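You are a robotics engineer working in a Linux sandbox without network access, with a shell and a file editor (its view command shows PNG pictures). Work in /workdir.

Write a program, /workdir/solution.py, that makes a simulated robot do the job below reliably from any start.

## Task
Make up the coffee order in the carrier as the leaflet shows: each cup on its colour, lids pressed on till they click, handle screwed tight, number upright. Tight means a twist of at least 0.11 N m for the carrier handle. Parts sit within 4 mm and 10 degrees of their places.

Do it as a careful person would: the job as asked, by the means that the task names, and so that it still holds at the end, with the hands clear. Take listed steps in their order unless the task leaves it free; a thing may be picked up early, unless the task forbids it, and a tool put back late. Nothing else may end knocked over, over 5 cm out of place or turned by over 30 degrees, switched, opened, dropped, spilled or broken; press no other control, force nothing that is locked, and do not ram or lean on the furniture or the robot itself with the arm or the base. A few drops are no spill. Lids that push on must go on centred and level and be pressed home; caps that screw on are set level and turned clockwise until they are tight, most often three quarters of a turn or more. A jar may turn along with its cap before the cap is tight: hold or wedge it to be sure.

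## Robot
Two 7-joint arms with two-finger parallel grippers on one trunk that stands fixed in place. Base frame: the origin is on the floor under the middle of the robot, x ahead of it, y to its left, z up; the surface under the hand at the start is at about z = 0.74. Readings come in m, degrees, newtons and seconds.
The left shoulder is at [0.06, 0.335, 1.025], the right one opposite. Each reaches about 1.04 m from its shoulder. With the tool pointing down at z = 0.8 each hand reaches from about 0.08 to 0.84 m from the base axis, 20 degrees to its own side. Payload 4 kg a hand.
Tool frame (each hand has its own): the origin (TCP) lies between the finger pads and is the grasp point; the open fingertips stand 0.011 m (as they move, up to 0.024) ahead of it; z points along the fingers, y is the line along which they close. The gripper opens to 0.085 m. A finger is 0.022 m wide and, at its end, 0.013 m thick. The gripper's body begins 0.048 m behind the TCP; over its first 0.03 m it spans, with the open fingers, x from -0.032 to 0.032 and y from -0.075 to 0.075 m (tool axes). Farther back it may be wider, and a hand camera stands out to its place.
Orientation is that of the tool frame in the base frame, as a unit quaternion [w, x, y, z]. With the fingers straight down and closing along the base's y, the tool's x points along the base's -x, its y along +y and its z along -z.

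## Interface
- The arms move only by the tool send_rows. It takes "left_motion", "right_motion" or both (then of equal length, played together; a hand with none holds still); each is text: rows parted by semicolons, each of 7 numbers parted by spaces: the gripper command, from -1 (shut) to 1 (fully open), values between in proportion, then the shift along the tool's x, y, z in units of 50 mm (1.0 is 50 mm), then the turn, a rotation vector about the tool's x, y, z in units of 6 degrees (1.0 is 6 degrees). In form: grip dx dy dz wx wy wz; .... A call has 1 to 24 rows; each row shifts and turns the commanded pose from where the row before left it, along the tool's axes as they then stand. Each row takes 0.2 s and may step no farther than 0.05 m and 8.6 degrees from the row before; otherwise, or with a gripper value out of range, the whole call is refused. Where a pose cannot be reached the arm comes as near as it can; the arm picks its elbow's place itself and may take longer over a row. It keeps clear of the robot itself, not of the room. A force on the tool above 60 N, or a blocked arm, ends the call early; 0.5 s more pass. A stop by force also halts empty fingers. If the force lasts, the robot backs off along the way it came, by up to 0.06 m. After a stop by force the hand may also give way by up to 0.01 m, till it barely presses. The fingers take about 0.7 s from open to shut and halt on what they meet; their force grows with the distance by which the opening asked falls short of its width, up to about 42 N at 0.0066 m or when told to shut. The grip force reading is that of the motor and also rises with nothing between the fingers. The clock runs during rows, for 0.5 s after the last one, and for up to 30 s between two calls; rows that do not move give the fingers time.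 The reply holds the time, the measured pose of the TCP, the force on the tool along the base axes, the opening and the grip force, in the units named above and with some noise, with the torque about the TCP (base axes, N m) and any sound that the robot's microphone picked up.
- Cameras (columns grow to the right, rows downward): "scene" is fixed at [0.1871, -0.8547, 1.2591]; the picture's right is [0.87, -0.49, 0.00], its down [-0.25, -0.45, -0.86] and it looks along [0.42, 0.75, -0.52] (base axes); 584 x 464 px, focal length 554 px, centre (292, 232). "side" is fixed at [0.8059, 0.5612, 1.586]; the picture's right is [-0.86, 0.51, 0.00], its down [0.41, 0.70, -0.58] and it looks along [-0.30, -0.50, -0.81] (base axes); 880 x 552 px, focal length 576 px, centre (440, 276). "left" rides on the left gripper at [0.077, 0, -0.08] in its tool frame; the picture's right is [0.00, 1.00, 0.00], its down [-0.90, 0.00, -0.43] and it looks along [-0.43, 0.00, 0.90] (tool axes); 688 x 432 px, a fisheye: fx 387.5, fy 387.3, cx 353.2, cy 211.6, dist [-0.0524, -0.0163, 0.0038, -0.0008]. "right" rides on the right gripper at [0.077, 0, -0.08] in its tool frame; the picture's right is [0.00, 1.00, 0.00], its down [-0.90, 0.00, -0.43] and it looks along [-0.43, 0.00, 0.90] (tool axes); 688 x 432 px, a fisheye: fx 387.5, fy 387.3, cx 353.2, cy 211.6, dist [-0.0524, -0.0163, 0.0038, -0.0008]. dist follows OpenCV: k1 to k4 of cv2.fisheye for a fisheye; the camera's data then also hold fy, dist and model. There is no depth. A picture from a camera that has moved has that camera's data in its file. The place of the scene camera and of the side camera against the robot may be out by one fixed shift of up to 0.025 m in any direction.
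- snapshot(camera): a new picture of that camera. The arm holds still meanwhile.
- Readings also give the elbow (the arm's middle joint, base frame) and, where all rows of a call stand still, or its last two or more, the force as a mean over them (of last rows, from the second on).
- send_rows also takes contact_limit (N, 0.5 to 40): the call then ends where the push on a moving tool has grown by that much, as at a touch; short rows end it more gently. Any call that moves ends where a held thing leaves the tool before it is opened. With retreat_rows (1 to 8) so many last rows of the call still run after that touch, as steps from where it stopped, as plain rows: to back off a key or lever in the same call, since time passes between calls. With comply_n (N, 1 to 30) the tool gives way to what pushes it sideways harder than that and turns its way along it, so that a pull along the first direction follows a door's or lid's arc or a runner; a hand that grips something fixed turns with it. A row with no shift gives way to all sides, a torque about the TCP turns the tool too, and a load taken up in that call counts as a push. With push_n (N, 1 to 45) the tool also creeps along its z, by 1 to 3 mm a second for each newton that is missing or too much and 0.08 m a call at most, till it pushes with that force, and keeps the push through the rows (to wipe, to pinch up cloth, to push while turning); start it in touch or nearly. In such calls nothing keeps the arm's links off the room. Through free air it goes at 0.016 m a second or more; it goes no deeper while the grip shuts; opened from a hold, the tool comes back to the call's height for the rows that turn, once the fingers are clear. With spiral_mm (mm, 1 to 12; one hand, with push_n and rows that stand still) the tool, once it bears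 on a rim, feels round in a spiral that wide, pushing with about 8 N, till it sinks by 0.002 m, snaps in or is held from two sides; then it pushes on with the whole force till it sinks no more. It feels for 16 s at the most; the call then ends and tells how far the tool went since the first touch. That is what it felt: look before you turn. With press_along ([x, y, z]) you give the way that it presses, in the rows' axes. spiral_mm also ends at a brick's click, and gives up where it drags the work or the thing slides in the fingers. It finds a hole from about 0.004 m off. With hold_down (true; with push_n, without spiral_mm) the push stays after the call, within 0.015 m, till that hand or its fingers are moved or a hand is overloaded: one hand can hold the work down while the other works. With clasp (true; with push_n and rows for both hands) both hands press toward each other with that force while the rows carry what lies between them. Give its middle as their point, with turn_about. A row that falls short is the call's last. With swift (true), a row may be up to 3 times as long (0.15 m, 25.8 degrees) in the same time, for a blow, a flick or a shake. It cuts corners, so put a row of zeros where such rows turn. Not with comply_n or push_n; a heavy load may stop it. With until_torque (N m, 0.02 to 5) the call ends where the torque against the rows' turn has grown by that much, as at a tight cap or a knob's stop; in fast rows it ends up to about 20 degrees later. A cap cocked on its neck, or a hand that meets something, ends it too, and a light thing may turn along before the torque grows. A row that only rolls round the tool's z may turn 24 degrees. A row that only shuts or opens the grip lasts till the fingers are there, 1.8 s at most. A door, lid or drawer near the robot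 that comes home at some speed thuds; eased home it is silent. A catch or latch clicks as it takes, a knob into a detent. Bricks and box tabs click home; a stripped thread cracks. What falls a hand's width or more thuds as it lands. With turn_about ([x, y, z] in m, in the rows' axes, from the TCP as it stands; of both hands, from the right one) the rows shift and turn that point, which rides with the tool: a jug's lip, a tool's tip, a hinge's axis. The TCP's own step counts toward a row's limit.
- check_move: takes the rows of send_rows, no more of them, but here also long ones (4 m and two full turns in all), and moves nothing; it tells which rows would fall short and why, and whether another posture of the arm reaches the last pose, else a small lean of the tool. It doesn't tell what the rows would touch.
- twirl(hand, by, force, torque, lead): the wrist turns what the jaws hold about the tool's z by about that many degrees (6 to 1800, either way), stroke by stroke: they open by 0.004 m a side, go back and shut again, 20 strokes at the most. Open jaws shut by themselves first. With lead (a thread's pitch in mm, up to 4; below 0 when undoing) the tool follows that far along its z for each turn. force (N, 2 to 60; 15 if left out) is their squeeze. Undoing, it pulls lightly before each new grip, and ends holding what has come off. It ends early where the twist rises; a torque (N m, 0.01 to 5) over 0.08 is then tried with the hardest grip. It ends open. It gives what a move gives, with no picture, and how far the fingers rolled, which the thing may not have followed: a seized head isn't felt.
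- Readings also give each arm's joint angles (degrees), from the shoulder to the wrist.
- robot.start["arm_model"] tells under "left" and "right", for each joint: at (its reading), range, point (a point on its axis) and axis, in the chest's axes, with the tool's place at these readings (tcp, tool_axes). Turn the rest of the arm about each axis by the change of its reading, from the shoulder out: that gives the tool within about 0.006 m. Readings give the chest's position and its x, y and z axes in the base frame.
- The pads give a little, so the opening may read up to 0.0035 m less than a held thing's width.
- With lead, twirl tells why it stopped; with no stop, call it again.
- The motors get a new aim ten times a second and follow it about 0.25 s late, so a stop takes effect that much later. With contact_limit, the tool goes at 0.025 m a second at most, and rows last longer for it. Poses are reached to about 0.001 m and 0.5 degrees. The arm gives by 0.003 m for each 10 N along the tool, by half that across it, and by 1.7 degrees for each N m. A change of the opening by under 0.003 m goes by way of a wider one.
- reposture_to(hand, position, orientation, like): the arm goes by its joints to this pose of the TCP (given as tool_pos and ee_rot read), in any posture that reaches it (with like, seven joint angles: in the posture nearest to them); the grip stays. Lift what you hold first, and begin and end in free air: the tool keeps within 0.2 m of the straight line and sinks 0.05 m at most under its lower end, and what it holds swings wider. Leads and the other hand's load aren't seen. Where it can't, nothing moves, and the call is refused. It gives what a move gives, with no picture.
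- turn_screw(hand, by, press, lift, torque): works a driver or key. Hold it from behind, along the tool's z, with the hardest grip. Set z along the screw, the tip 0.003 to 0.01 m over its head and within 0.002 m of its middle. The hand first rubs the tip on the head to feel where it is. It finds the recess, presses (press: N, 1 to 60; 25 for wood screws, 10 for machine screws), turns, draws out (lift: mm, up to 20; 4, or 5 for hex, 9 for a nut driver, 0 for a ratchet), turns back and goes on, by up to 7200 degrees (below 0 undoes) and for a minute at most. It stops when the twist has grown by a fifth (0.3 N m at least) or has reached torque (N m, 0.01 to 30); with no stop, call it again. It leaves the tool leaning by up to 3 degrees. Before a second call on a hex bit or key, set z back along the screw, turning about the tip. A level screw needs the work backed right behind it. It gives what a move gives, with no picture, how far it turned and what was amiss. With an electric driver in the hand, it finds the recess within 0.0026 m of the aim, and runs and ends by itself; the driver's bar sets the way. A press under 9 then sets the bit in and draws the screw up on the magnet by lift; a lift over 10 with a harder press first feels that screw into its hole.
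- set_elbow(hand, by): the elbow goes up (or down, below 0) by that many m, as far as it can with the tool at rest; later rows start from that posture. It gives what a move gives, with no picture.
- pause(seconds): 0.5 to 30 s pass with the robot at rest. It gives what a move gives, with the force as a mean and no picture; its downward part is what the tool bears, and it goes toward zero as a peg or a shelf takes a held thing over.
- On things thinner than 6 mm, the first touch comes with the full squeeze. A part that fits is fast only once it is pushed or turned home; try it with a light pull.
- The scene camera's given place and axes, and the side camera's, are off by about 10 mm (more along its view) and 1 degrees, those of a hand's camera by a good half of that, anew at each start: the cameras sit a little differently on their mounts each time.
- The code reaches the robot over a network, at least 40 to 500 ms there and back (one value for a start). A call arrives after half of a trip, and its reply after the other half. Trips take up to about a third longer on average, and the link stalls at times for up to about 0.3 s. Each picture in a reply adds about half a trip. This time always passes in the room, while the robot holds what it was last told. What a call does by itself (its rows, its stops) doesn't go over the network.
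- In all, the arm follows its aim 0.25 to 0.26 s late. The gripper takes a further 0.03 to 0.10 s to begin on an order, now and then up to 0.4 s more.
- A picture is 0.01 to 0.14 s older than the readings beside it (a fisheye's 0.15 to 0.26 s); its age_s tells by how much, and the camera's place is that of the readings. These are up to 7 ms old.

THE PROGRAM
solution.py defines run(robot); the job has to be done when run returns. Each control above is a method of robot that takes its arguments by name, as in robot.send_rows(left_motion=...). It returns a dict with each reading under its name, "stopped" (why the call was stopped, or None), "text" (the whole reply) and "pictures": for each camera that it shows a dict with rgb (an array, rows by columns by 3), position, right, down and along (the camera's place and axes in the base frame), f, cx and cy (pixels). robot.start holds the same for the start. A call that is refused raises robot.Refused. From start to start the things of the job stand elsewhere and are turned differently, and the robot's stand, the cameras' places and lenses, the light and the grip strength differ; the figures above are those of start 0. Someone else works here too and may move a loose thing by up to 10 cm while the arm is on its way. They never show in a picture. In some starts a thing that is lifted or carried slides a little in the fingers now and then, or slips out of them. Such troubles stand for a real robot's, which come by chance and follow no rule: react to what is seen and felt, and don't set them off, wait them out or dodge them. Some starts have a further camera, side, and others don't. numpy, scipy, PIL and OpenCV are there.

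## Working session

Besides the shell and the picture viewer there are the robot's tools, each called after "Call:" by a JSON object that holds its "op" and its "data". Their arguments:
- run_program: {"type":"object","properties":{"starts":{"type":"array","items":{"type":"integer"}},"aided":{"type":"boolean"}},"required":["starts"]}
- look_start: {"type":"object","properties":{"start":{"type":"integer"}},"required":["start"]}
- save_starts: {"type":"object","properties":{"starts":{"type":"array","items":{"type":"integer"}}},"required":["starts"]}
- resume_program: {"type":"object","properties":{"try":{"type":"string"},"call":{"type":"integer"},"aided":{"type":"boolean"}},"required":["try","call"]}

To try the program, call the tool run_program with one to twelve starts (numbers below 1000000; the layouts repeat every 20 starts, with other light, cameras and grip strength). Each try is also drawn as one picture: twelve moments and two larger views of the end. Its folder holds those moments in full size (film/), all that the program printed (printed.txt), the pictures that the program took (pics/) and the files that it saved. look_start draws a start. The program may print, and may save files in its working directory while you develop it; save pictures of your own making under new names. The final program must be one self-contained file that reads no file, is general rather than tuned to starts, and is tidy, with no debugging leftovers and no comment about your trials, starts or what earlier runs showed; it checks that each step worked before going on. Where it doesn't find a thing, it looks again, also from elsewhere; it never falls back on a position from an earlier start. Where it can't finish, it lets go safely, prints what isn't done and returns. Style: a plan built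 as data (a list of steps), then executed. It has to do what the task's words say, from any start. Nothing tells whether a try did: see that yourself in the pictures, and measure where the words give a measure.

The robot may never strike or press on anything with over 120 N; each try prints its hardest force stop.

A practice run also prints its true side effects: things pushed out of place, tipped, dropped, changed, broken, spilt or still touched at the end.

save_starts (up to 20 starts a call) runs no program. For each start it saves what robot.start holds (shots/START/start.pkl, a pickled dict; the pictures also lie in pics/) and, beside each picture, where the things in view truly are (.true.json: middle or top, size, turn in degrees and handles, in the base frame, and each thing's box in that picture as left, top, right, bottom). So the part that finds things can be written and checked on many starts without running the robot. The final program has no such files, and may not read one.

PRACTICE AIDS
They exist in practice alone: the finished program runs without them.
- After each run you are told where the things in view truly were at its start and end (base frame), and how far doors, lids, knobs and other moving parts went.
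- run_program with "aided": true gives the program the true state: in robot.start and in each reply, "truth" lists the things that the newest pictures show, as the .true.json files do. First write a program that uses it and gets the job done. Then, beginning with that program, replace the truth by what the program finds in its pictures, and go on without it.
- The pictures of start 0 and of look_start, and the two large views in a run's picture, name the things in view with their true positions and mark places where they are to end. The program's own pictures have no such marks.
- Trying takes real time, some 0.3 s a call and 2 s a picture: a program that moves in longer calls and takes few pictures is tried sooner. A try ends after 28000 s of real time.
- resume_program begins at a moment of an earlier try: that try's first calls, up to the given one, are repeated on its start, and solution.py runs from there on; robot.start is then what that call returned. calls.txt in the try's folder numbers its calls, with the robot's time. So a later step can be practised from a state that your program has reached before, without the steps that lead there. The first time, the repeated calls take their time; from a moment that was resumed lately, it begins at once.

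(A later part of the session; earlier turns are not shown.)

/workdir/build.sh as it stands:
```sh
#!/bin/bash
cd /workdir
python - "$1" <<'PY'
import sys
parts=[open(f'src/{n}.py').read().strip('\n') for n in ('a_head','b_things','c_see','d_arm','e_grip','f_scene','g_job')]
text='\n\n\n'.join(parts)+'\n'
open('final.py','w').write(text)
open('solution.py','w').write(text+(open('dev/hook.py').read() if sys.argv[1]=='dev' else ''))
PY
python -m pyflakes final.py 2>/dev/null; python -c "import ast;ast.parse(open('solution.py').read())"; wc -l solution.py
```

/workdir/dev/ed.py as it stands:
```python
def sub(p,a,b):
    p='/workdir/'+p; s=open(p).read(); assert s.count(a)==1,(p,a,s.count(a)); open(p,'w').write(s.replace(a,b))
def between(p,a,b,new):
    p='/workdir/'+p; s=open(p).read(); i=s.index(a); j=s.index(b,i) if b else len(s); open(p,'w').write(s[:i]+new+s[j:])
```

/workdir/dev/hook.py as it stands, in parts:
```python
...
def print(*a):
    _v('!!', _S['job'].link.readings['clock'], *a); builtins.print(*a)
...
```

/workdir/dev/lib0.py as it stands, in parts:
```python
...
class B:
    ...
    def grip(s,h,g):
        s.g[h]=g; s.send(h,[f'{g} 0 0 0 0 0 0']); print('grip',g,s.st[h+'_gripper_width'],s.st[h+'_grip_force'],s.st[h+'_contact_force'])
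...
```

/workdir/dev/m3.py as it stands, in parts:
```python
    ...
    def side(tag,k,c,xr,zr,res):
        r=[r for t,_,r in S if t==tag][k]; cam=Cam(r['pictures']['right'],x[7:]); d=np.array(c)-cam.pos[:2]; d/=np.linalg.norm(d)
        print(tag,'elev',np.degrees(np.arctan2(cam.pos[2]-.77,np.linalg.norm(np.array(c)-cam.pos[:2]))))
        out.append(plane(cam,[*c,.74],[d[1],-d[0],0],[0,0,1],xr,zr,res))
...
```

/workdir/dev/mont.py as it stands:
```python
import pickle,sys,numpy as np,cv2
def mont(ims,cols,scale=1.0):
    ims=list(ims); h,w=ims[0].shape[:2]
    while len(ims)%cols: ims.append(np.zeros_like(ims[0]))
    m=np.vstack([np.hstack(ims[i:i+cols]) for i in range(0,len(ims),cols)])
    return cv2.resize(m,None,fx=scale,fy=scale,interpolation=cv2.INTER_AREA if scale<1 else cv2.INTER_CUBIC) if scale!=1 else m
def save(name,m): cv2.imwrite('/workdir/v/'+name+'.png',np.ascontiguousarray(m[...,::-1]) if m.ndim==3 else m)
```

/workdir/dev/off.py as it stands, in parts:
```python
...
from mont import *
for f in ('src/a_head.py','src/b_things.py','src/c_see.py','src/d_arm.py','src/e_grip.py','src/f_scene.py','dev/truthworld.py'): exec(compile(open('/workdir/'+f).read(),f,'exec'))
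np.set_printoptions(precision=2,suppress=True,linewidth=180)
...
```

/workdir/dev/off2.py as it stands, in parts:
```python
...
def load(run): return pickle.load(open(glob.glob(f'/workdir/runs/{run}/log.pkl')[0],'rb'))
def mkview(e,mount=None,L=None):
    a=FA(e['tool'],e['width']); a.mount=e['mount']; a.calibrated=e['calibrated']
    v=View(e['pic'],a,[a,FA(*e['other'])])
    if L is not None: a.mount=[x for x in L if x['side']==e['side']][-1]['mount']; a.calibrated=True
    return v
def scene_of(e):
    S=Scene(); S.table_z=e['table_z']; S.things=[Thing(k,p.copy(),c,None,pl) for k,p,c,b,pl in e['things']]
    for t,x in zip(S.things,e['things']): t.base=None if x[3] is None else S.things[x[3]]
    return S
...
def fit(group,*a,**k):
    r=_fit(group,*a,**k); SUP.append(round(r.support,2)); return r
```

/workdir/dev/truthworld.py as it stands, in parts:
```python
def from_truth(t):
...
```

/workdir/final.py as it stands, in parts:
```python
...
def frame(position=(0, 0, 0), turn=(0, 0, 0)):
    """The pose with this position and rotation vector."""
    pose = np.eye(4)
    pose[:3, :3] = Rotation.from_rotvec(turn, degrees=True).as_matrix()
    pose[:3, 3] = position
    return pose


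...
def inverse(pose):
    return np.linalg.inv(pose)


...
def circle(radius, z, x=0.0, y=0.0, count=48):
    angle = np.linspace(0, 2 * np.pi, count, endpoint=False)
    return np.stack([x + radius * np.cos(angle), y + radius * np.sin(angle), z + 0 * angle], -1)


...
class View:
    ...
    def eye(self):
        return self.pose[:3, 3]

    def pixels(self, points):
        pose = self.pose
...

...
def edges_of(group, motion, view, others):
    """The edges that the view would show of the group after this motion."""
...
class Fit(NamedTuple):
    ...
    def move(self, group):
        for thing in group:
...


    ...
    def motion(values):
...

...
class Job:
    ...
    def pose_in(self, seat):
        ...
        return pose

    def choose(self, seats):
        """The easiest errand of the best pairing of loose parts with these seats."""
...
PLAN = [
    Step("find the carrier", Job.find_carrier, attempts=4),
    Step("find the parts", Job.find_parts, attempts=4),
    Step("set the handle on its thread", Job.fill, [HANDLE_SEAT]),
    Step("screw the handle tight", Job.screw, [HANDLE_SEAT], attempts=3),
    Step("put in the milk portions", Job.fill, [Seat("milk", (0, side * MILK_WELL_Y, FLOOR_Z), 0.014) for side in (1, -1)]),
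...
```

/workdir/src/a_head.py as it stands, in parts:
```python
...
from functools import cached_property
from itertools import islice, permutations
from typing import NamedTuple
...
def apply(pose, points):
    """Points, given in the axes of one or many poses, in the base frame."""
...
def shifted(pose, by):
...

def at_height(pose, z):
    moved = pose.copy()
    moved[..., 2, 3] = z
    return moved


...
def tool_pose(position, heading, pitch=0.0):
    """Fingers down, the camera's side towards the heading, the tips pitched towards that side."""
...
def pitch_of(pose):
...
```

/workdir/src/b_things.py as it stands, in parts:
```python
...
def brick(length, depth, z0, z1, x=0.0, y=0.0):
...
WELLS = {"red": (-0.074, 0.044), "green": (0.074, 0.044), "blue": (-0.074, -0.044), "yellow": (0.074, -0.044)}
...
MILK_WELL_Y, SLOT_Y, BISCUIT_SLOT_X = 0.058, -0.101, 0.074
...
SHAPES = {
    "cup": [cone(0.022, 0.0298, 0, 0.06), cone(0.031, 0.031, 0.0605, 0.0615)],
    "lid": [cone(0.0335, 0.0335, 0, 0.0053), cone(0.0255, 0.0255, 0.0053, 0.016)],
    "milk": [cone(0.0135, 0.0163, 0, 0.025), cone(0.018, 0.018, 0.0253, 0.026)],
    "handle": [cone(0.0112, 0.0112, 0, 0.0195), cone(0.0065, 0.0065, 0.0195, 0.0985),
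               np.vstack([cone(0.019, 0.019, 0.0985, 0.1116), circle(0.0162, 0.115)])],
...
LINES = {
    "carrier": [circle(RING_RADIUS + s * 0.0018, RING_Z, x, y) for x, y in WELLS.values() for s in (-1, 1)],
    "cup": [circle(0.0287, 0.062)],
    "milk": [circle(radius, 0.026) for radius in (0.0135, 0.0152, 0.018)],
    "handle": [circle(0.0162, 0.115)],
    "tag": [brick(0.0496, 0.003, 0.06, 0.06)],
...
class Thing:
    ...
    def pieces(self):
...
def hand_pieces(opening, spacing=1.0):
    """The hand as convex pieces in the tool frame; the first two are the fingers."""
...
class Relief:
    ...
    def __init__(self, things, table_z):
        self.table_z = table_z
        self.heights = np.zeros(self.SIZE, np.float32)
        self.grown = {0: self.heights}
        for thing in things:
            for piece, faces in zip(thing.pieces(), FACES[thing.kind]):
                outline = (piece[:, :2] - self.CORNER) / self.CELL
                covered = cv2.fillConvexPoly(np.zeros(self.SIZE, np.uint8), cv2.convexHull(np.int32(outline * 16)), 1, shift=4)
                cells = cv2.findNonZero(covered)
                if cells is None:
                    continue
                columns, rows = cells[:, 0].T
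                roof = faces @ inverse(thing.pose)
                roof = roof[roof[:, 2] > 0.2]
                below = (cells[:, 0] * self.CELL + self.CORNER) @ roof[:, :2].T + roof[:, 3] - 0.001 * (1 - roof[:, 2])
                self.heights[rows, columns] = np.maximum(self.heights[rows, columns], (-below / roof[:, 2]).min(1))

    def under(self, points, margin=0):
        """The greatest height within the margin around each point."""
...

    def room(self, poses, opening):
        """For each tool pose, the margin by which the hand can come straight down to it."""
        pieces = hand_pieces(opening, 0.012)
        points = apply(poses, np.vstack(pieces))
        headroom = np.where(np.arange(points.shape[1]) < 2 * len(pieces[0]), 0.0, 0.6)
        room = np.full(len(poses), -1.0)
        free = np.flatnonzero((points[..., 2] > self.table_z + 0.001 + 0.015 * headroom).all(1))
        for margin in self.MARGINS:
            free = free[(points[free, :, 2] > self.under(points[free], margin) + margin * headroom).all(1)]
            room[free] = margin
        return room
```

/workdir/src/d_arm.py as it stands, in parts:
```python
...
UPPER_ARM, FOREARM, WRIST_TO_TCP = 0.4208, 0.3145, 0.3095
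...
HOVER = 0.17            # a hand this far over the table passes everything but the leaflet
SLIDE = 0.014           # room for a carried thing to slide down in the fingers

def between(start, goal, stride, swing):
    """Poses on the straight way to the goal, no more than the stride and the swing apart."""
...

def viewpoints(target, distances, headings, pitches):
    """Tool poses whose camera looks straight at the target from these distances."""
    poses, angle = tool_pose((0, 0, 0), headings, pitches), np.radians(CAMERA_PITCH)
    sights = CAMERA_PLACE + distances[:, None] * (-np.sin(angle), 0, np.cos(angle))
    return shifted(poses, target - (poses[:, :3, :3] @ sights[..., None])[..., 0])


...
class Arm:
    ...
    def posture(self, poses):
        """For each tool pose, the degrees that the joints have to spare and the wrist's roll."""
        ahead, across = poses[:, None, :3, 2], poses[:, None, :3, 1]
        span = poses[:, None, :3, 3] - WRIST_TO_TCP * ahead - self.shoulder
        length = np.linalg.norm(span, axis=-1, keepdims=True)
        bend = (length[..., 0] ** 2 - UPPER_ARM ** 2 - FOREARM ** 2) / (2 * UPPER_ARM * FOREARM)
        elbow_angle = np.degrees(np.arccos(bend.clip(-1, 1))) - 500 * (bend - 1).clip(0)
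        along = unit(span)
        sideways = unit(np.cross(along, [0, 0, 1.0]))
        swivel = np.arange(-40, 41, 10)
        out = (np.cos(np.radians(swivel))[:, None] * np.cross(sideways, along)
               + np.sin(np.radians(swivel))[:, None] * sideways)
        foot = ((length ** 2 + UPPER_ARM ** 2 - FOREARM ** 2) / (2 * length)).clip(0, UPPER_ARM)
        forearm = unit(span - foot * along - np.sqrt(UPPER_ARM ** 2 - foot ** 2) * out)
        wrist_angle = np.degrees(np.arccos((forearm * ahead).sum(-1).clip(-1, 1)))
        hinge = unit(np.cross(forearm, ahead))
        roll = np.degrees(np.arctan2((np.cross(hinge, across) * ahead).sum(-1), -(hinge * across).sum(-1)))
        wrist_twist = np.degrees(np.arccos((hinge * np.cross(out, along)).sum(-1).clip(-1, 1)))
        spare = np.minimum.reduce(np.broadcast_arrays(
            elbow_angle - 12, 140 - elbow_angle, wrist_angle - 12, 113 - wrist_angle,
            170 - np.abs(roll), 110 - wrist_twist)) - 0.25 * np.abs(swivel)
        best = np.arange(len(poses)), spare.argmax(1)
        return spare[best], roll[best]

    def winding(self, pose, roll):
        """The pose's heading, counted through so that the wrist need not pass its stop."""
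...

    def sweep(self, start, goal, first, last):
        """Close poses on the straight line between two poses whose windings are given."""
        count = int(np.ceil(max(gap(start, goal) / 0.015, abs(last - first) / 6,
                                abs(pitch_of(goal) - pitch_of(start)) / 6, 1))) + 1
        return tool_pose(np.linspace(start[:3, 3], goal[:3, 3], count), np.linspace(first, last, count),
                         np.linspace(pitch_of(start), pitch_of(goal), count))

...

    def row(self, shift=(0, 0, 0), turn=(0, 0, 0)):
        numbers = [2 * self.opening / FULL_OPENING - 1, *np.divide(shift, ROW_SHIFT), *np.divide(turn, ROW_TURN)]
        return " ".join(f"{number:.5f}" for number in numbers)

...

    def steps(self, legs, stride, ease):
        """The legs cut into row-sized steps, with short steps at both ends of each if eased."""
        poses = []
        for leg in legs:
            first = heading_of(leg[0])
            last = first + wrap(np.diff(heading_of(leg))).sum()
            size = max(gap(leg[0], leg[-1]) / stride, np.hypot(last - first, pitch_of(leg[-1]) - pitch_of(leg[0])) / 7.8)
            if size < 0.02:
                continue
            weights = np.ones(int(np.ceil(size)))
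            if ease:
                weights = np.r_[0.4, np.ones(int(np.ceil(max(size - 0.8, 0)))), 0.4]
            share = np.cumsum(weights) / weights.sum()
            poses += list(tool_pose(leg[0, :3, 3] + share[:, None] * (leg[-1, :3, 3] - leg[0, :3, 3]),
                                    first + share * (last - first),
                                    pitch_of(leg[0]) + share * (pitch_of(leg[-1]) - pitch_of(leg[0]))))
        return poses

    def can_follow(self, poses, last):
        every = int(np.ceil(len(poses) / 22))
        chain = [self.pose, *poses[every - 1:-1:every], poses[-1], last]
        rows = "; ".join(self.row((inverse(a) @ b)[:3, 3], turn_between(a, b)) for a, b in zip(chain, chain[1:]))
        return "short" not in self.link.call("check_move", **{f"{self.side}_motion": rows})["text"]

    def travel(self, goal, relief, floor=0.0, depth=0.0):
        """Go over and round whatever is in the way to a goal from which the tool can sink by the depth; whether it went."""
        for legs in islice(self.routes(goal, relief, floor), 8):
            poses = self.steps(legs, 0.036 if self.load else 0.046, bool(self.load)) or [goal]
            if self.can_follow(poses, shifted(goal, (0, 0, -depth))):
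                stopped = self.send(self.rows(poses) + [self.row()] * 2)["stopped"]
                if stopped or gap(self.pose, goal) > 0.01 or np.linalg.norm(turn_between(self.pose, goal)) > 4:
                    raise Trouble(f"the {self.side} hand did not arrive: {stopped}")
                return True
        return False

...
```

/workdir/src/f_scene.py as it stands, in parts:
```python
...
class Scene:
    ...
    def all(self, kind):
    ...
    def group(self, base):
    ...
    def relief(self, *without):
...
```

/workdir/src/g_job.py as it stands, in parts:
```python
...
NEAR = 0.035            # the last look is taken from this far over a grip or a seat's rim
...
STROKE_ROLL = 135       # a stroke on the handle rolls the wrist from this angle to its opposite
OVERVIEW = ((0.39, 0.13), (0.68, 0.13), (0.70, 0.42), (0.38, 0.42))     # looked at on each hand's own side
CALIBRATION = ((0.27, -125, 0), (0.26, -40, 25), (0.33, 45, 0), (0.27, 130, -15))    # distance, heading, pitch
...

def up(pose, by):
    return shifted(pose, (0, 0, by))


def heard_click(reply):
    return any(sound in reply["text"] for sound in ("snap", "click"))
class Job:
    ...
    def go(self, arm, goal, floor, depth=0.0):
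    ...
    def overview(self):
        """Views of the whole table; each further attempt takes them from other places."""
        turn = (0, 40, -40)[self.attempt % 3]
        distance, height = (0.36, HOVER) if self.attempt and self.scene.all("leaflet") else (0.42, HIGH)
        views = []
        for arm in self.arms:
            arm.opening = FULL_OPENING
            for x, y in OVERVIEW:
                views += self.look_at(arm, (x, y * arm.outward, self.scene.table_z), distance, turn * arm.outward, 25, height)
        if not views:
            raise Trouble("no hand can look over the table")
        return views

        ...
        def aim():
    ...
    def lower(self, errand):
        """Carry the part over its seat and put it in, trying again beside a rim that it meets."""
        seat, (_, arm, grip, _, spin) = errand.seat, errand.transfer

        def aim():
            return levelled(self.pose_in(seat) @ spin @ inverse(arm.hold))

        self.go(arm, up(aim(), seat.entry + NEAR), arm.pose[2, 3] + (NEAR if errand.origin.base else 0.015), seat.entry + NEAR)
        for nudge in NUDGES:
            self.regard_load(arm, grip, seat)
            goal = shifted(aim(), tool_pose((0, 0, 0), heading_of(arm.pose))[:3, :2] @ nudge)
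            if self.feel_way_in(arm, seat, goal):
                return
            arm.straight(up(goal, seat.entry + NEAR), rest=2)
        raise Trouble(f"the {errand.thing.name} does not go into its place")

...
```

```bash
cd /workdir; grep -n "look" runs/012_start0/verbose.txt | head -40; grep -n "look" runs/012_start112/verbose.txt | head -24; python - <<'E'
import pickle
s=pickle.load(open('shots/0/start.pkl','rb'))
for k,v in s['arm_model']['left'].items(): print(k,v)
E
```

```text
1:  look 0 left 15.4 [0.357 0.13  1.055] h0 p25 [-16  -7 -58 113  13  52 -48]
2:  look 1 left 18.9 [0.648 0.129 1.055] h-0 p25 [ -3  35 -49  73  44  65 -49]
3:  look 2 left 22.4 [0.667 0.421 1.055] h-0 p25 [-42  36 -59  76  37  59 -16]
4:  look 3 left 26.2 [0.347 0.42  1.054] h0 p25 [-127   31 -131  122   30   55  -14]
5:  look 4 right 33.1 [ 0.359 -0.131  1.054] h0 p25 [-13  -6 -55 113  14  52 -49]
6:  look 5 right 36.6 [ 0.648 -0.131  1.055] h-0 p25 [ -2  34 -48  73  44  65 -49]
7:  look 6 right 40.1 [ 0.669 -0.422  1.053] h0 p25 [-41  35 -56  76  35  58 -14]
8:  look 7 right 44.1 [ 0.346 -0.417  1.056] h-0 p25 [-128   31 -132  122   29   56  -14]
9:  look 8 right 58.7 [ 0.505 -0.071  0.918] h-90 p0 [-130  -38 -142   82  -24   67  -98]
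10:  look 9 right 63.2 [ 0.497 -0.031  0.912] h-5 p15 [-124  -32 -151   93   -7   45  -33]
11:  look 10 right 67.7 [0.516 0.034 0.973] h80 p-0 [-130  -43 -150   59  -20   81   55]
12:  look 11 right 72.0 [ 0.45  -0.016  0.914] h165 p-5 [-122  -33 -150   89  -14   57  139]
14:  look 12 left 89.3 [ 0.468 -0.037  0.916] h-165 p-0 [ 10  64 -83  74  63  91  82]
15:  look 13 left 93.8 [ 0.504 -0.02   0.914] h-81 p15 [ -3  57 -76  84  54  66   6]
16:  look 14 left 98.4 [ 0.571 -0.022  0.973] h5 p-0 [ 17  55 -52  47  40  91 -58]
17:  look 15 left 102.6 [0.506 0.028 0.914] h90 p-5 [   9   41  -39   80   24   63 -141]
22:  look 16 right 137.9 [ 0.513 -0.255  0.91 ] h40 p0 [-138  -38 -123   94  -35   66   64]
24:  look 17 right 140.2 [ 0.512 -0.256  0.892] h40 p0 [-139  -39 -124   96  -36   62   65]
27:  look 18 right 150.9 [ 0.492 -0.028  0.922] h63 p-0 [-120  -43 -129   79  -33   72   56]
32:  look 19 right 161.9 [ 0.491 -0.03   0.909] h64 p-1 [-120  -44 -130   79  -33   71   56]
35:  look 20 right 168.9 [ 0.491 -0.03   0.911] h170 p0 [-134  -37 -156   81  -16   64  150]
38:  look 21 right 171.8 [ 0.491 -0.031  0.909] h170 p-0 [-133  -37 -155   81  -15   64  150]
45:  look 22 right 197.9 [ 0.492 -0.03   0.901] h-145 p-0 [-110  -65  -89   80  -65   94 -132]
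46:  look 23 right 210.1 [ 0.491 -0.03   0.91 ] h170 p-0 [-130  -38 -150   81  -19   65  153]
49:  look 24 right 212.7 [ 0.493 -0.031  0.907] h170 p-0 [-131  -39 -150   81  -20   65  153]
56:  look 25 right 238.3 [ 0.493 -0.031  0.9  ] h-145 p-0 [-110  -66  -88   81  -67   94 -131]
57:  look 26 right 250.4 [ 0.492 -0.032  0.911] h170 p0 [-129  -39 -146   80  -22   66  155]
60:  look 27 right 252.8 [ 0.492 -0.032  0.906] h170 p-0 [-128  -39 -146   81  -22   65  155]
68:  look 28 right 279.1 [ 0.491 -0.032  0.898] h-150 p-0 [-110  -67  -87   81  -67   95 -136]
69:  look 29 right 291.5 [ 0.492 -0.032  0.911] h170 p0 [-128  -39 -145   81  -23   66  156]
72:  look 30 right 293.9 [ 0.492 -0.033  0.903] h170 p0 [-129  -39 -146   81  -22   65  156]
86:  look 31 right 351.3 [ 0.492 -0.033  0.898] h37 p0 [-114  -51 -113   82  -47   77   40]
89:  look 32 left 363.3 [0.511 0.209 0.91 ] h10 p-8 [-16  45 -54  85  31  74 -51]
91:  look 33 left 366.1 [0.509 0.206 0.814] h10 p-8 [-14  52 -48  91  37  61 -55]
94:  look 34 left 376.6 [ 0.549 -0.018  0.834] h-6 p-8 [ 15  64 -50  55  38  81 -49]
99:  look 35 left 387.0 [ 0.551 -0.018  0.819] h-6 p-8 [ 16  65 -48  55  38  80 -47]
103:  look 36 left 394.0 [0.85  0.282 0.909] h10 p20 [ -2  67 -41  28  47  72 -27]
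105:  look 37 left 396.7 [0.848 0.282 0.815] h10 p20 [ -5  71 -41  38  50  62 -33]
108:  look 38 left 409.8 [ 0.434 -0.045  0.836] h-26 p20 [ 21  42 -42 106  66  39 -78]
113:  look 39 left 422.1 [ 0.431 -0.043  0.821] h-26 p20 [ 23  42 -39 108  68  36 -82]
1:  look 0 left 15.1 [0.357 0.129 1.055] h-0 p25 [-15  -7 -57 113  13  52 -48]
2:  look 1 left 18.2 [0.647 0.13  1.054] h-0 p25 [ -2  34 -48  73  43  65 -48]
3:  look 2 left 21.4 [0.667 0.42  1.056] h0 p25 [-41  35 -56  76  35  58 -15]
4:  look 3 left 25.0 [0.348 0.42  1.053] h0 p25 [-131   29 -131  123   27   53  -10]
5:  look 4 right 31.5 [ 0.358 -0.13   1.056] h0 p25 [-19  -8 -59 113  11  51 -46]
6:  look 5 right 34.8 [ 0.648 -0.13   1.054] h-0 p25 [ -3  34 -48  73  44  65 -49]
7:  look 6 right 38.0 [ 0.669 -0.421  1.055] h0 p25 [-41  36 -57  75  36  59 -15]
8:  look 7 right 41.6 [ 0.348 -0.42   1.056] h0 p25 [-128   31 -131  122   28   55  -13]
9:  look 8 right 56.5 [ 0.449 -0.023  0.92 ] h-84 p-0 [-126  -34 -150   87  -18   63 -104]
10:  look 9 right 60.7 [0.44  0.014 0.912] h1 p15 [-114  -30 -151   96   -6   44  -36]
11:  look 10 right 64.9 [0.45  0.08  0.973] h86 p0 [-121  -40 -150   65  -19   78   55]
12:  look 11 right 68.8 [0.393 0.023 0.914] h171 p-5 [-114  -32 -150   92  -13   56  138]
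14:  look 12 left 85.7 [0.411 0.004 0.917] h-163 p0 [  3  58 -83  89  57  84  73]
15:  look 13 left 89.9 [0.443 0.051 0.911] h-78 p25 [-23  48 -76 110  49  42   5]
16:  look 14 left 94.0 [0.514 0.025 0.973] h7 p-0 [ 11  42 -44  69  29  79 -60]
17:  look 15 left 98.0 [0.447 0.071 0.915] h92 p-5 [  12   29  -26   96   11   53 -134]
22:  look 16 right 132.0 [ 0.714 -0.362  0.911] h30 p0 [-169  -60 -127   43  -43   89   52]
24:  look 17 right 134.1 [ 0.713 -0.364  0.892] h30 p-0 [-168  -61 -127   44  -44   87   52]
27:  look 18 right 144.2 [0.462 0.019 0.922] h71 p0 [-115  -43 -130   78  -34   73   58]
32:  look 19 right 155.1 [0.464 0.018 0.909] h71 p-0 [-115  -45 -129   78  -35   72   59]
35:  look 20 right 161.4 [0.465 0.017 0.911] h175 p-0 [-127  -39 -154   78  -16   66  150]
38:  look 21 right 164.3 [0.465 0.018 0.908] h176 p0 [-127  -39 -154   79  -17   65  151]
46:  look 22 right 190.4 [0.466 0.017 0.898] h-139 p0 [-105  -65  -90   79  -66   94 -133]
47:  look 23 right 202.1 [0.466 0.018 0.911] h176 p0 [-124  -40 -149   78  -20   67  154]
at [4.66, 19.63, -31.39, 86.34, 10.35, 76.94, 143.06]
range [[-175.0, 175.0], [-126.0, 126.0], [-175.0, 175.0], [2.0, 145.0], [-175.0, 175.0], [-117.0, 117.0], [-175.0, 175.0]]
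point [[0.06, 0.33, -0.1284], [0.0604, 0.3354, 0.0], [0.1314, 0.336, 0.1982], [0.1983, 0.325, 0.3974], [0.357, 0.1979, 0.3514], [0.4394, 0.1358, 0.3275], [0.4393, 0.1357, 0.1601]]
axis [[0.0, 0.0, -1.0], [0.0813, 0.9967, 0.0], [0.3348, -0.0273, 0.9419], [0.5584, 0.8109, -0.175], [0.7788, -0.5851, -0.226], [0.6006, 0.7995, 0.0], [0.0, 0.0, -1.0]]
slides [False, False, False, False, False, False, False]
tcp [0.4393, 0.1357, 0.018]
tool_axes [[-1.0, -0.0004, 0.0], [-0.0004, 1.0, 0.0], [0.0, 0.0, -1.0]]
```

```bash
cd /workdir; cp -r src src_bak3; cat > /tmp/e1.py <<'E'
exec(open('/workdir/dev/ed.py').read())
between('src/d_arm.py','    def sweep(self','    def row(self','''    def least_heights(self, across, relief):
        """For each waypoint, how high the tool must be for the hand and its load to clear everything."""
        poses = at_height(poses_at(across), 0)
        points = apply(poses, np.vstack(hand_pieces(self.opening, 0.02)))
        if self.load:
            points = np.hstack([points, apply(up(poses, -SLIDE) @ self.hold, np.vstack(SHAPES[self.load.kind]))])
        off_end = np.min([np.linalg.norm((across - end) * (1, 1, 0, 0.002, 0.002), axis=1) for end in across[[0, -1]]], 0)
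        margins = np.select([off_end < 0.012, off_end < 0.03], [0.002, 0.008], 0.018)
        tops = np.array([relief.under(row, margin) + 0.7 * margin for row, margin in zip(points, margins)])
        return (np.maximum(tops, relief.table_z + 0.004) - points[..., 2]).max(1)

    def routes(self, goal, relief, floor):
        """Clear ways to the goal, each as legs that go up, across and down; short ones, and with a load low ones, first."""
        ends = np.array([[*pose[:3, 3], self.winding(pose, roll), pitch_of(pose)]
                         for pose, roll in ((self.pose, self.roll), (goal, self.posture(goal[None])[1][0]))])
        found = []
        for across in crossings(ends, 0.05 if self.load else 0.1):
            if self.load and not relief.surrounds(across[:, :2], ends[:, :2]):
                continue
            least = self.least_heights(across, relief)
            least[[0, -1]] = np.maximum(least[[0, -1]], ends[:, 2])
            if not self.load:
                least = np.maximum(least, across[:, 2])
            apart = np.abs(np.subtract.outer(*[np.arange(len(across))] * 2))
            heights = (least - WAYPOINT_STEP * (apart - 1).clip(0)).max(1)
            for lift in (0, 0.06, 0.12):
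                way = np.vstack([ends[0], across, ends[1]])
                way[1:-1, 2] = np.maximum(heights, max(floor, ends[:, 2].min()) + lift)
                excess = (way[1:, 2] + way[:-1, 2]) / 2 - ends[:, 2].min()
                found.append((np.linalg.norm(np.diff(way[:, :3], axis=0), axis=1) @ (1 + bool(self.load) * excess / 0.02), way))
        for _, way in sorted(found, key=lambda item: item[0]):
            if (self.posture(poses_at(way))[0][3:-3] > -3).all():
                yield way[:2], way[1:-1], way[-2:]

''')
between('src/d_arm.py','    def steps(self','    def can_follow','''    def steps(self, leg):
        """The leg cut into poses a row apart; with a load they are short, and shorter still at both ends."""
        change = np.diff(leg, axis=0)
        sizes = np.maximum(np.linalg.norm(change[:, :3], axis=1) / (0.025 if self.load else 0.046),
                           np.linalg.norm(change[:, 3:], axis=1) / 7.8)
        if sizes.sum() < 0.02:
            return []
        weights = np.ones(int(np.ceil(sizes.sum())))
        if self.load:
            weights = np.r_[0.5, weights[1:], 0.5]
        return list(poses_at(along_line(leg, sizes, np.cumsum(weights) / weights.sum())))

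''')
sub('src/d_arm.py',"poses = self.steps(legs, 0.036 if self.load else 0.046, bool(self.load)) or [goal]","poses = [pose for leg in legs for pose in self.steps(leg)] or [goal]")
sub('src/d_arm.py','def viewpoints(','''def poses_at(waypoints):
    """Tool poses for waypoints, which are rows of x, y, z, heading and pitch."""
    return tool_pose(waypoints[:, :3], waypoints[:, 3], waypoints[:, 4])


def along_line(corners, lengths, shares):
    """The points at these shares of the line through the corners, whose parts have these lengths."""
    marks = np.r_[0, np.cumsum(lengths + 1e-9)]
    return np.transpose([np.interp(shares * marks[-1], marks, column) for column in corners.T])


def crossings(ends, spacing):
    """Close waypoints between two ends: the straight way, and detours by the points of a grid."""
    direct, ticks = np.linalg.norm(ends[1, :2] - ends[0, :2]), np.arange(-0.3, 0.31, spacing)
    for offset in product(ticks, ticks):
        corners = np.array([ends[0, :2], ends[:, :2].mean(0) + offset, ends[1, :2]])
        lengths = np.linalg.norm(np.diff(corners, axis=0), axis=1)
        if lengths.sum() < direct + 0.3:
            count = int(max(lengths.sum() / WAYPOINT_STEP, np.ptp(ends[:, 3:], axis=0).max() / 4)) + 2
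            across = np.linspace(*ends, count)
            across[:, :2] = along_line(corners, lengths, np.linspace(0, 1, count))
            yield across


def viewpoints(''')
sub('src/d_arm.py',"SLIDE = 0.014 ","WAYPOINT_STEP = 0.01\nSLIDE = 0.014 ")
sub('src/d_arm.py','''        spare = np.minimum.reduce(np.broadcast_arrays(
            elbow_angle - 12,''','''        shoulder_angle = np.degrees(np.arccos(along[..., 2]) - np.arccos(foot[..., 0] / UPPER_ARM))
        spare = np.minimum.reduce(np.broadcast_arrays(
            shoulder_angle + 2, elbow_angle - 12,''')
sub('src/a_head.py',"islice, permutations","islice, permutations, product")
sub('src/a_head.py','def at_height(','''def up(pose, by):
    return shifted(pose, (0, 0, by))


def at_height(''')
sub('src/g_job.py','''def up(pose, by):
    return shifted(pose, (0, 0, by))


''','')
sub('src/b_things.py',"        self.table_z = table_z\n        self.heights","        self.table_z = table_z\n        self.corners = [piece[:, :2] for thing in things for piece in thing.pieces()]\n        self.heights")
sub('src/b_things.py',"    def room(self",'''    def surrounds(self, places, ends):
        """Whether the places lie between the things and the ends of a way, and so over the table."""
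        sides = ConvexHull(np.vstack([ends, *self.corners])).equations
        return (places @ sides[:, :2].T + sides[:, 2] < 0.005).all()

    def room(self''')
sub('src/g_job.py',"self.go(arm, up(aim(), seat.entry + NEAR), arm.pose[2, 3] + (NEAR if errand.origin.base else 0.015), seat.entry + NEAR)",
 "self.go(arm, up(aim(), seat.entry + NEAR), arm.pose[2, 3] + SLIDE, seat.entry + NEAR)")
sub('src/g_job.py',"OVERVIEW = ((0.39, 0.13), (0.68, 0.13), (0.70, 0.42), (0.38, 0.42))     # looked at on each hand's own side",
 "OVERVIEW = ((0.39, 0.13, 10), (0.68, 0.13, 25), (0.70, 0.42, 25), (0.38, 0.42, 5))   # x, y to the hand's own side, pitch")
sub('src/g_job.py',"for x, y in OVERVIEW:","for x, y, pitch in OVERVIEW:")
sub('src/g_job.py',"turn * arm.outward, 25, height)","turn * arm.outward, pitch, height)")
E
python /tmp/e1.py && ./build.sh dev; cat dev/truthworld.py
```

```text
1594 solution.py
def from_truth(t):
    n=t['name']; kind={'cup carrier':'carrier','carrier handle':'handle','wooden caddy':'caddy','order leaflet':'leaflet','number tag':'tag','wrapped biscuit':'biscuit','milk portion':'milk','espresso lid':'lid'}.get(n,'cup' if 'espresso cup' in n else None)
    if kind is None: return None
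    c=t['centre']; pose=upright(c[0],c[1],c[2]-t['size'][2]/2,t['yaw'])
    if kind=='carrier': pose=pose@upright(0,0.015,0)
    if kind=='leaflet': pose=pose@upright(0,-0.0965,0)
    if abs(pose[2,3]-0.74)<0.0015: pose[2,3]=0.74
    th=Thing(kind,pose,n.split()[0] if kind=='cup' else ''); th.tilt=t['tilt']; return th
```

```bash
cd /workdir; cat > /tmp/e2.py <<'E'
exec(open('/workdir/dev/ed.py').read())
sub('src/d_arm.py','''            if (self.posture(poses_at(way))[0][3:-3] > -3).all():
''','''            spare = self.posture(poses_at(way))[0]
            if spare.min() > min(0, spare[0], spare[-1]) - 3:
''')
E
python /tmp/e2.py; ./build.sh dev; cat > dev/t_route.py <<'E'
import re,pickle,glob,json,time,sys
sys.path.insert(0,'/workdir/dev')
from mont import *
exec(open('/workdir/final.py').read()+open('/workdir/dev/truthworld.py').read())
def setpose(J,arm,pose):
    x,y,z,w=Rotation.from_matrix(pose[:3,:3]).as_quat(); r=J.link.readings
    r[arm.side+'_tool_pos']=pose[:3,3]; r[arm.side+'_ee_rot']=[w,x,y,z]; r[arm.side+'_joint angles']=[0]*6+[arm.roll_sign*arm.posture(pose[None])[1][0]]
ims=[]
for st in (map(int,sys.argv[1:]) if sys.argv[1:] else range(20)):
    class R: start=pickle.load(open(f'/workdir/shots/{st}/start.pkl','rb'))
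    J=Job(R); th={}
    for f in glob.glob(f'/workdir/shots/{st}/pics/*.true.json'):
        for t in json.load(open(f))['things']: th[(t['name'],tuple(t['centre']))]=t
    J.scene.things=[from_truth(t) for t in th.values()]
    out=[];t0=time.time(); tr=0
    for step in PLAN:
        if step.action is not Job.fill: continue
        while empty:=[s for s in step.seats if s not in J.filled]:
            try: e=J.choose(empty)
            except Exception as x: out.append(f'{empty[0].kind} NONE {x!r}'); break
            a=e.transfer; rel=J.scene.relief(e.thing); put=J.pose_in(e.seat)@a.spin@inverse(e.thing.pose)@a.take
            arm=a.arm; arm.load=e.thing; arm.hold=inverse(a.take)@e.thing.pose; arm.opening=a.grip.width-a.grip.squeeze; setpose(J,arm,a.take)
            t1=time.time(); legs=next(arm.routes(up(put,e.seat.entry+NEAR),rel,a.take[2,3]+SLIDE),None); tr+=time.time()-t1
            if legs is None: out.append(e.thing.kind+' NOWAY')
            else:
                P=np.array([p for l in legs for p in arm.steps(l)]); h=(P@arm.hold)[:,2,3]-0.74
                out.append(f"{e.thing.kind[0]}{arm.side[0].upper()}{len(P)}:{h.max()*1000:.0f}/{(h>0.035).sum()}")
                if e.thing.kind=='cup' and len(sys.argv)>1:
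                    im=cv2.cvtColor(np.uint8(np.clip((rel.heights-0.73)*2000,0,255)),cv2.COLOR_GRAY2RGB)
                    for p,hh in zip((P@arm.hold)[:,:2,3],h): cv2.circle(im,np.int32((p-rel.CORNER)/rel.CELL).tolist(),3,(0,255,0) if hh<0.025 else (255,255,0) if hh<0.07 else (255,0,0),-1)
                    ims.append(im[150:750,100:520])
            arm.load=None
            e.thing.pose=J.pose_in(e.seat)@a.spin; e.thing.placed=True; J.filled[e.seat]=e.thing
    print(st,' '.join(out),round(time.time()-t0,1),round(tr,1))
if ims: save('route',mont(ims,4,0.8))
E
python dev/t_route.py 12 4; python dev/t_route.py
```

```text
1595 solution.py
12 hR27:65/6 mL21:87/13 mL12:54/4 cL29:66/6 cL31:107/14 cL10:66/6 cL12:66/6 lR22:105/17 lR19:105/8 lR11:105/9 lL22:105/18 bR30:105/20 bR21:94/13 tR25:105/18 29.8 8.0
4 hL14:65/7 mL13:54/4 mL34:56/18 cL26:88/21 cL19:66/6 cL12:66/6 cL11:66/6 lR23:105/10 lR23:105/12 lR18:105/16 lL18:105/8 bR22:94/13 bR26:105/21 tR25:105/19 31.7 8.9
Still running in the background as job /tmp/bash_jobs.1000/41da32931ec4 (pid 3338).
```

View /workdir/v/route.png

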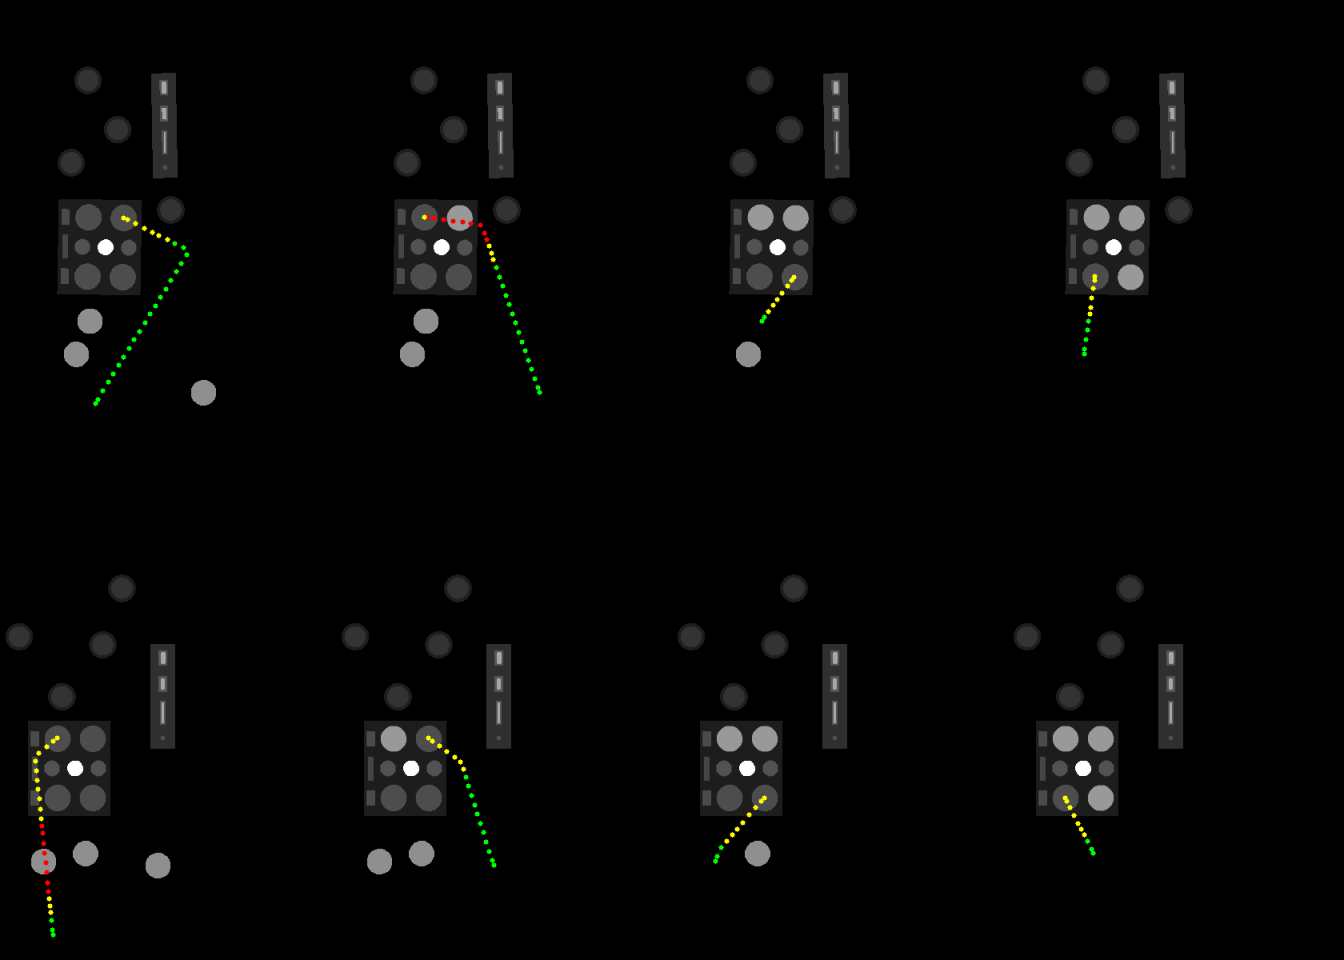

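```bash
cat /tmp/bash_jobs.1000/41da32931ec4/stdout
```

```text
1595 solution.py
12 hR27:65/6 mL21:87/13 mL12:54/4 cL29:66/6 cL31:107/14 cL10:66/6 cL12:66/6 lR22:105/17 lR19:105/8 lR11:105/9 lL22:105/18 bR30:105/20 bR21:94/13 tR25:105/18 29.8 8.0
4 hL14:65/7 mL13:54/4 mL34:56/18 cL26:88/21 cL19:66/6 cL12:66/6 cL11:66/6 lR23:105/10 lR23:105/12 lR18:105/16 lL18:105/8 bR22:94/13 bR26:105/21 tR25:105/19 31.7 8.9
```

```bash
cd /workdir; kill -- -$(cat /tmp/bash_jobs.1000/41da32931ec4/pid); cat > /tmp/e3.py <<'E'
exec(open('/workdir/dev/ed.py').read())
sub('src/b_things.py','''for x, y in WELLS.values() for s in (-1, 1)],
    "cup": [circle''','''for x, y in WELLS.values() for s in (-1, 1)]
    + [brick(0.0325, 0.0145, 0.027, 0.027, s * BISCUIT_SLOT_X, SLOT_Y) for s in (-1, 1)]
    + [brick(0.0545, 0.0075, 0.025, 0.025, y=SLOT_Y)],
    "cup": [circle''')
E
python /tmp/e3.py; ./build.sh dev; grep -n -A12 "^biscuit\|^tag" runs/012_start0/verbose.txt | grep -v "track\|gripped" | cut -c1-170 | head -60; cat > dev/t5.py <<'E'
exec(open('/workdir/dev/off2.py').read())
ims=[]
for run in ('012_start0','012_start112'):
    L=load(run)
    for e in L:
        if e['hold'] is None: continue
        S=scene_of(e); th=S.things[e['errand']]
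        if th.kind not in('biscuit','tag'): continue
        th.pose=e['tool']@e['hold']; v=mkview(e); C=S.carrier
        t=[t for t in e['truth'] if t['name']=='cup carrier'][0]; T=from_truth(t)
        slot=apply(inverse(C.pose),th.pose[:3,3]); slot[2]=0.027
        out=[]
        for g in (S.group(C),[C]):
            r=fit(g,[v],S.things,(0.003,0.003,0,0,0,1),frame(C.middle))
            out+=[round(r.support,2),np.round((apply(r.motion@C.pose,slot)-apply(T.pose,slot))[:2]*1000,1)]
        r.move(S.group(C))
        print(run,e['n'],th.kind,*out)
        I=np.eye(4); ed=edges_of([C],I,v,[o for o in S.things if o is not C]); o=v.pixels(apply(C.pose,slot))-(110,130); z=2
        im=cv2.warpAffine(np.uint8(v.rgb),np.array([[z,0,-o[0]*z],[0,z,-o[1]*z]]),(440,440),flags=cv2.INTER_CUBIC)
        for p in v.pixels(ed.points): cv2.circle(im,np.int32((p-o)*z*16).tolist(),18,(255,0,255),-1,cv2.LINE_AA,4)
        ims.append(im)
save('t5',mont(ims[:9],3,1))
E
python dev/t5.py
```

```text
1597 solution.py
240:biscuit ->  (0.074, -0.101, 0.005) right p0 score -0.4 713.4
241-  look 72 right 716.9 [ 0.684 -0.22   0.911] h-0 p0 [  0  54 -29  51  24  79 -22]
244-  look 73 right 719.4 [ 0.686 -0.218  0.847] h1 p-1 [  0  58 -28  54  24  72 -22]
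248-  look 74 right 733.0 [0.57  0.063 0.865] h-166 p-0 [ 18  66 -60  51  53  84 132]
251-    > send_rows 742.4 ['stopped in row 7 (right hand): ']
252-    lowered [ 0.8 -0.4  8.8] 742.4
--
256:biscuit ->  (-0.074, -0.101, 0.005) right p-8 score 0.1 748.7
257-  look 76 right 756.4 [ 0.686 -0.282  0.911] h0 p-8 [ -3  60 -28  36  23  93 -12]
260-  look 77 right 758.9 [ 0.686 -0.284  0.849] h0 p-9 [ -4  64 -27  40  23  88 -13]
264-  look 78 right 772.2 [ 0.608 -0.082  0.864] h-166 p-8 [ -3  59 -63  76  59  70 131]
267-    > send_rows 778.2 ['stopped in row 4 (right hand): ']
268-  look 79 right 779.8 [ 0.605 -0.081  0.866] h-165 p-7 [ -3  59 -63  75  57  70 133]
--
276:tag ->  (0, -0.101, 0.005) right p0 score 0.8 794.1
277-  look 81 right 801.9 [ 0.684 -0.145  0.91 ] h0 p0 [  7  56 -27  45  23  82 -26]
280-  look 82 right 804.3 [ 0.684 -0.147  0.844] h1 p-0 [  6  60 -28  50  25  74 -27]
284-  look 83 right 818.5 [ 0.59  -0.01   0.859] h-166 p-0 [  9  64 -60  59  52  80 135]
287-    > send_rows 826.6 ['stopped in row 9 (right hand): ']
288-    lowered [ 0.8  0.3 -1.7] 826.6
012_start0 74 biscuit 0.72 [ 0.4 -0.9] 0.74 [ 0.3 -0.9]
012_start0 78 biscuit 0.69 [-0.6 -1. ] 0.66 [-0.4 -1.1]
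012_start0 79 biscuit 0.69 [-0.4 -1.4] 0.72 [ 0.  -1.4]
012_start0 83 tag 0.75 [-0.4 -1. ] 0.81 [-0.4 -1.2]
012_start112 78 biscuit 0.65 [0.5 0.1] 0.8 [ 0.5 -0.2]
012_start112 82 biscuit 0.66 [1.  0.1] 0.8 [ 1.1 -0. ]
012_start112 86 tag 0.64 [0.9 0.1] 0.87 [1. 0.]
```

View /workdir/v/t5.png

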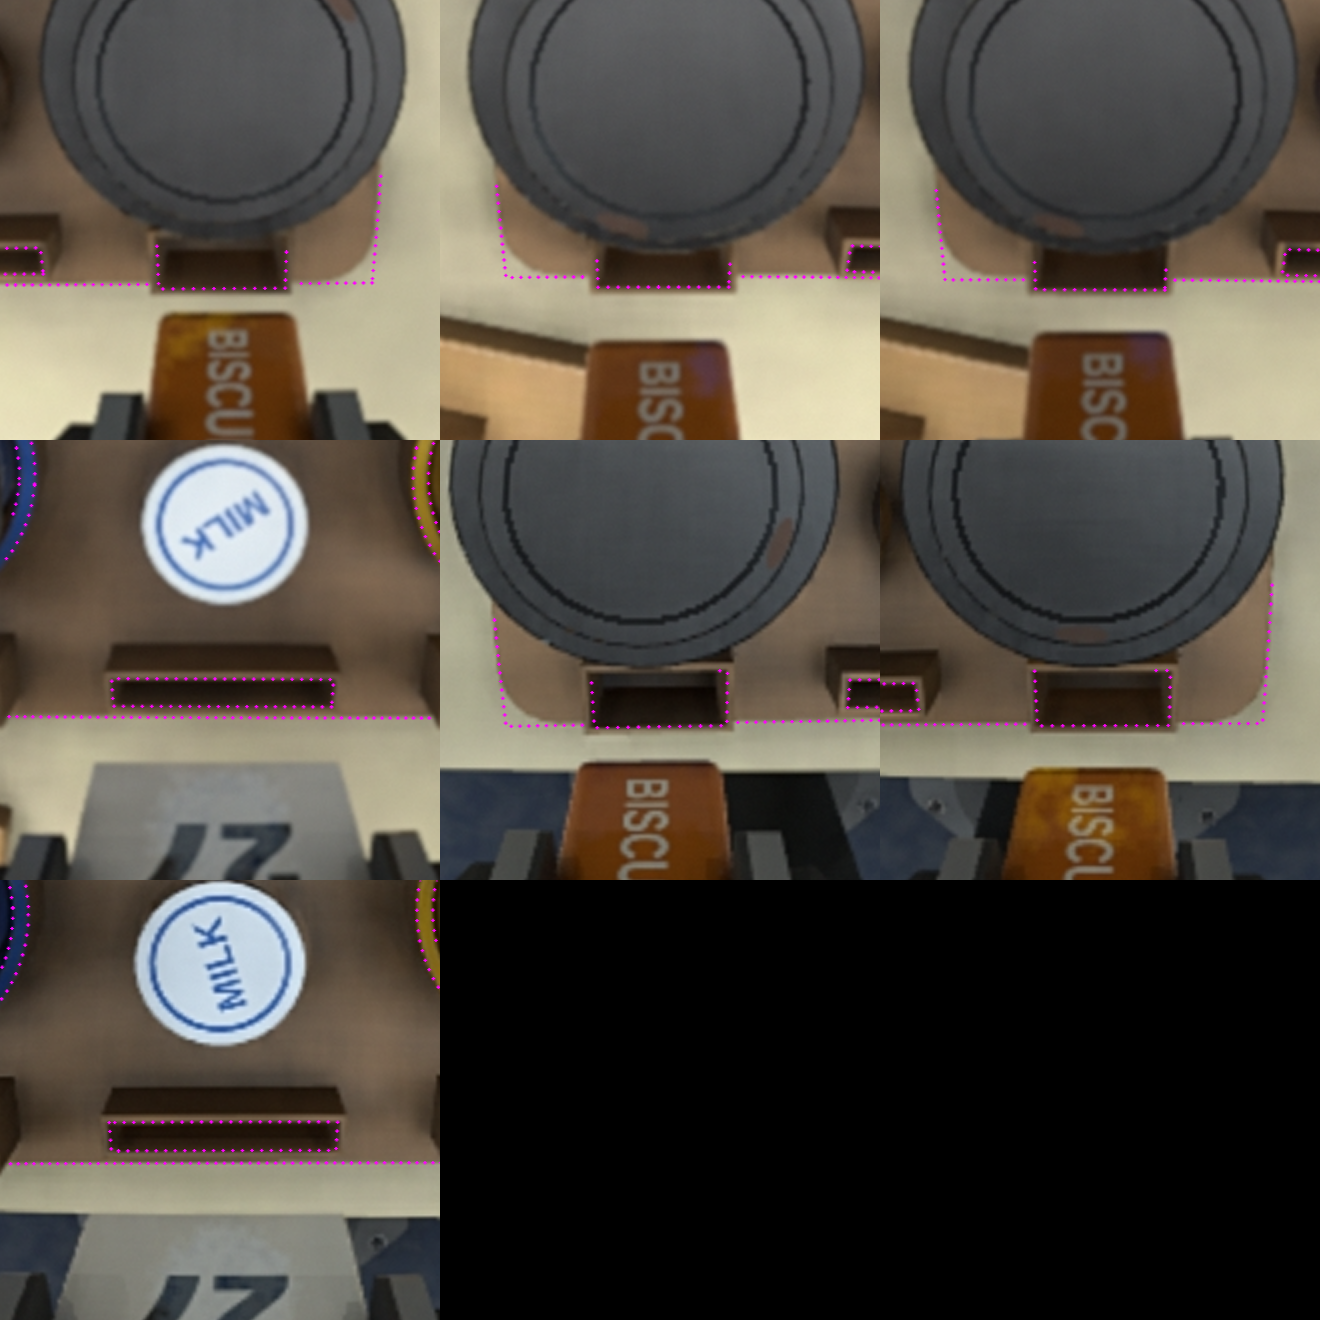

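```bash
cd /workdir; python - <<'E'
import json,glob
for st in range(20):
    s=set()
    for f in glob.glob(f'shots/{st}/pics/*.true.json'):
        for t in json.load(open(f))['things']:
            if t['tilt']>3 or t['name']=='number tag': s.add((t['name'],t['tilt']))
    print(st,s,end='; ')
E
```

```text
0 {('number tag', 0)}; 1 {('number tag', 0)}; 2 {('carrier handle', 71), ('number tag', 1), ('wrapped biscuit', 9)}; 3 {('number tag', 0)}; 4 {('number tag', 0)}; 5 {('number tag', 0)}; 6 {('number tag', 0)}; 7 {('number tag', 0)}; 8 {('number tag', 0)}; 9 {('number tag', 0)}; 10 {('number tag', 0)}; 11 {('number tag', 0)}; 12 {('number tag', 0)}; 13 {('number tag', 0)}; 14 {('number tag', 0)}; 15 {('number tag', 0)}; 16 {('number tag', 0)}; 17 {('number tag', 0)}; 18 {('number tag', 0)}; 19 {('number tag', 0)}; 
```

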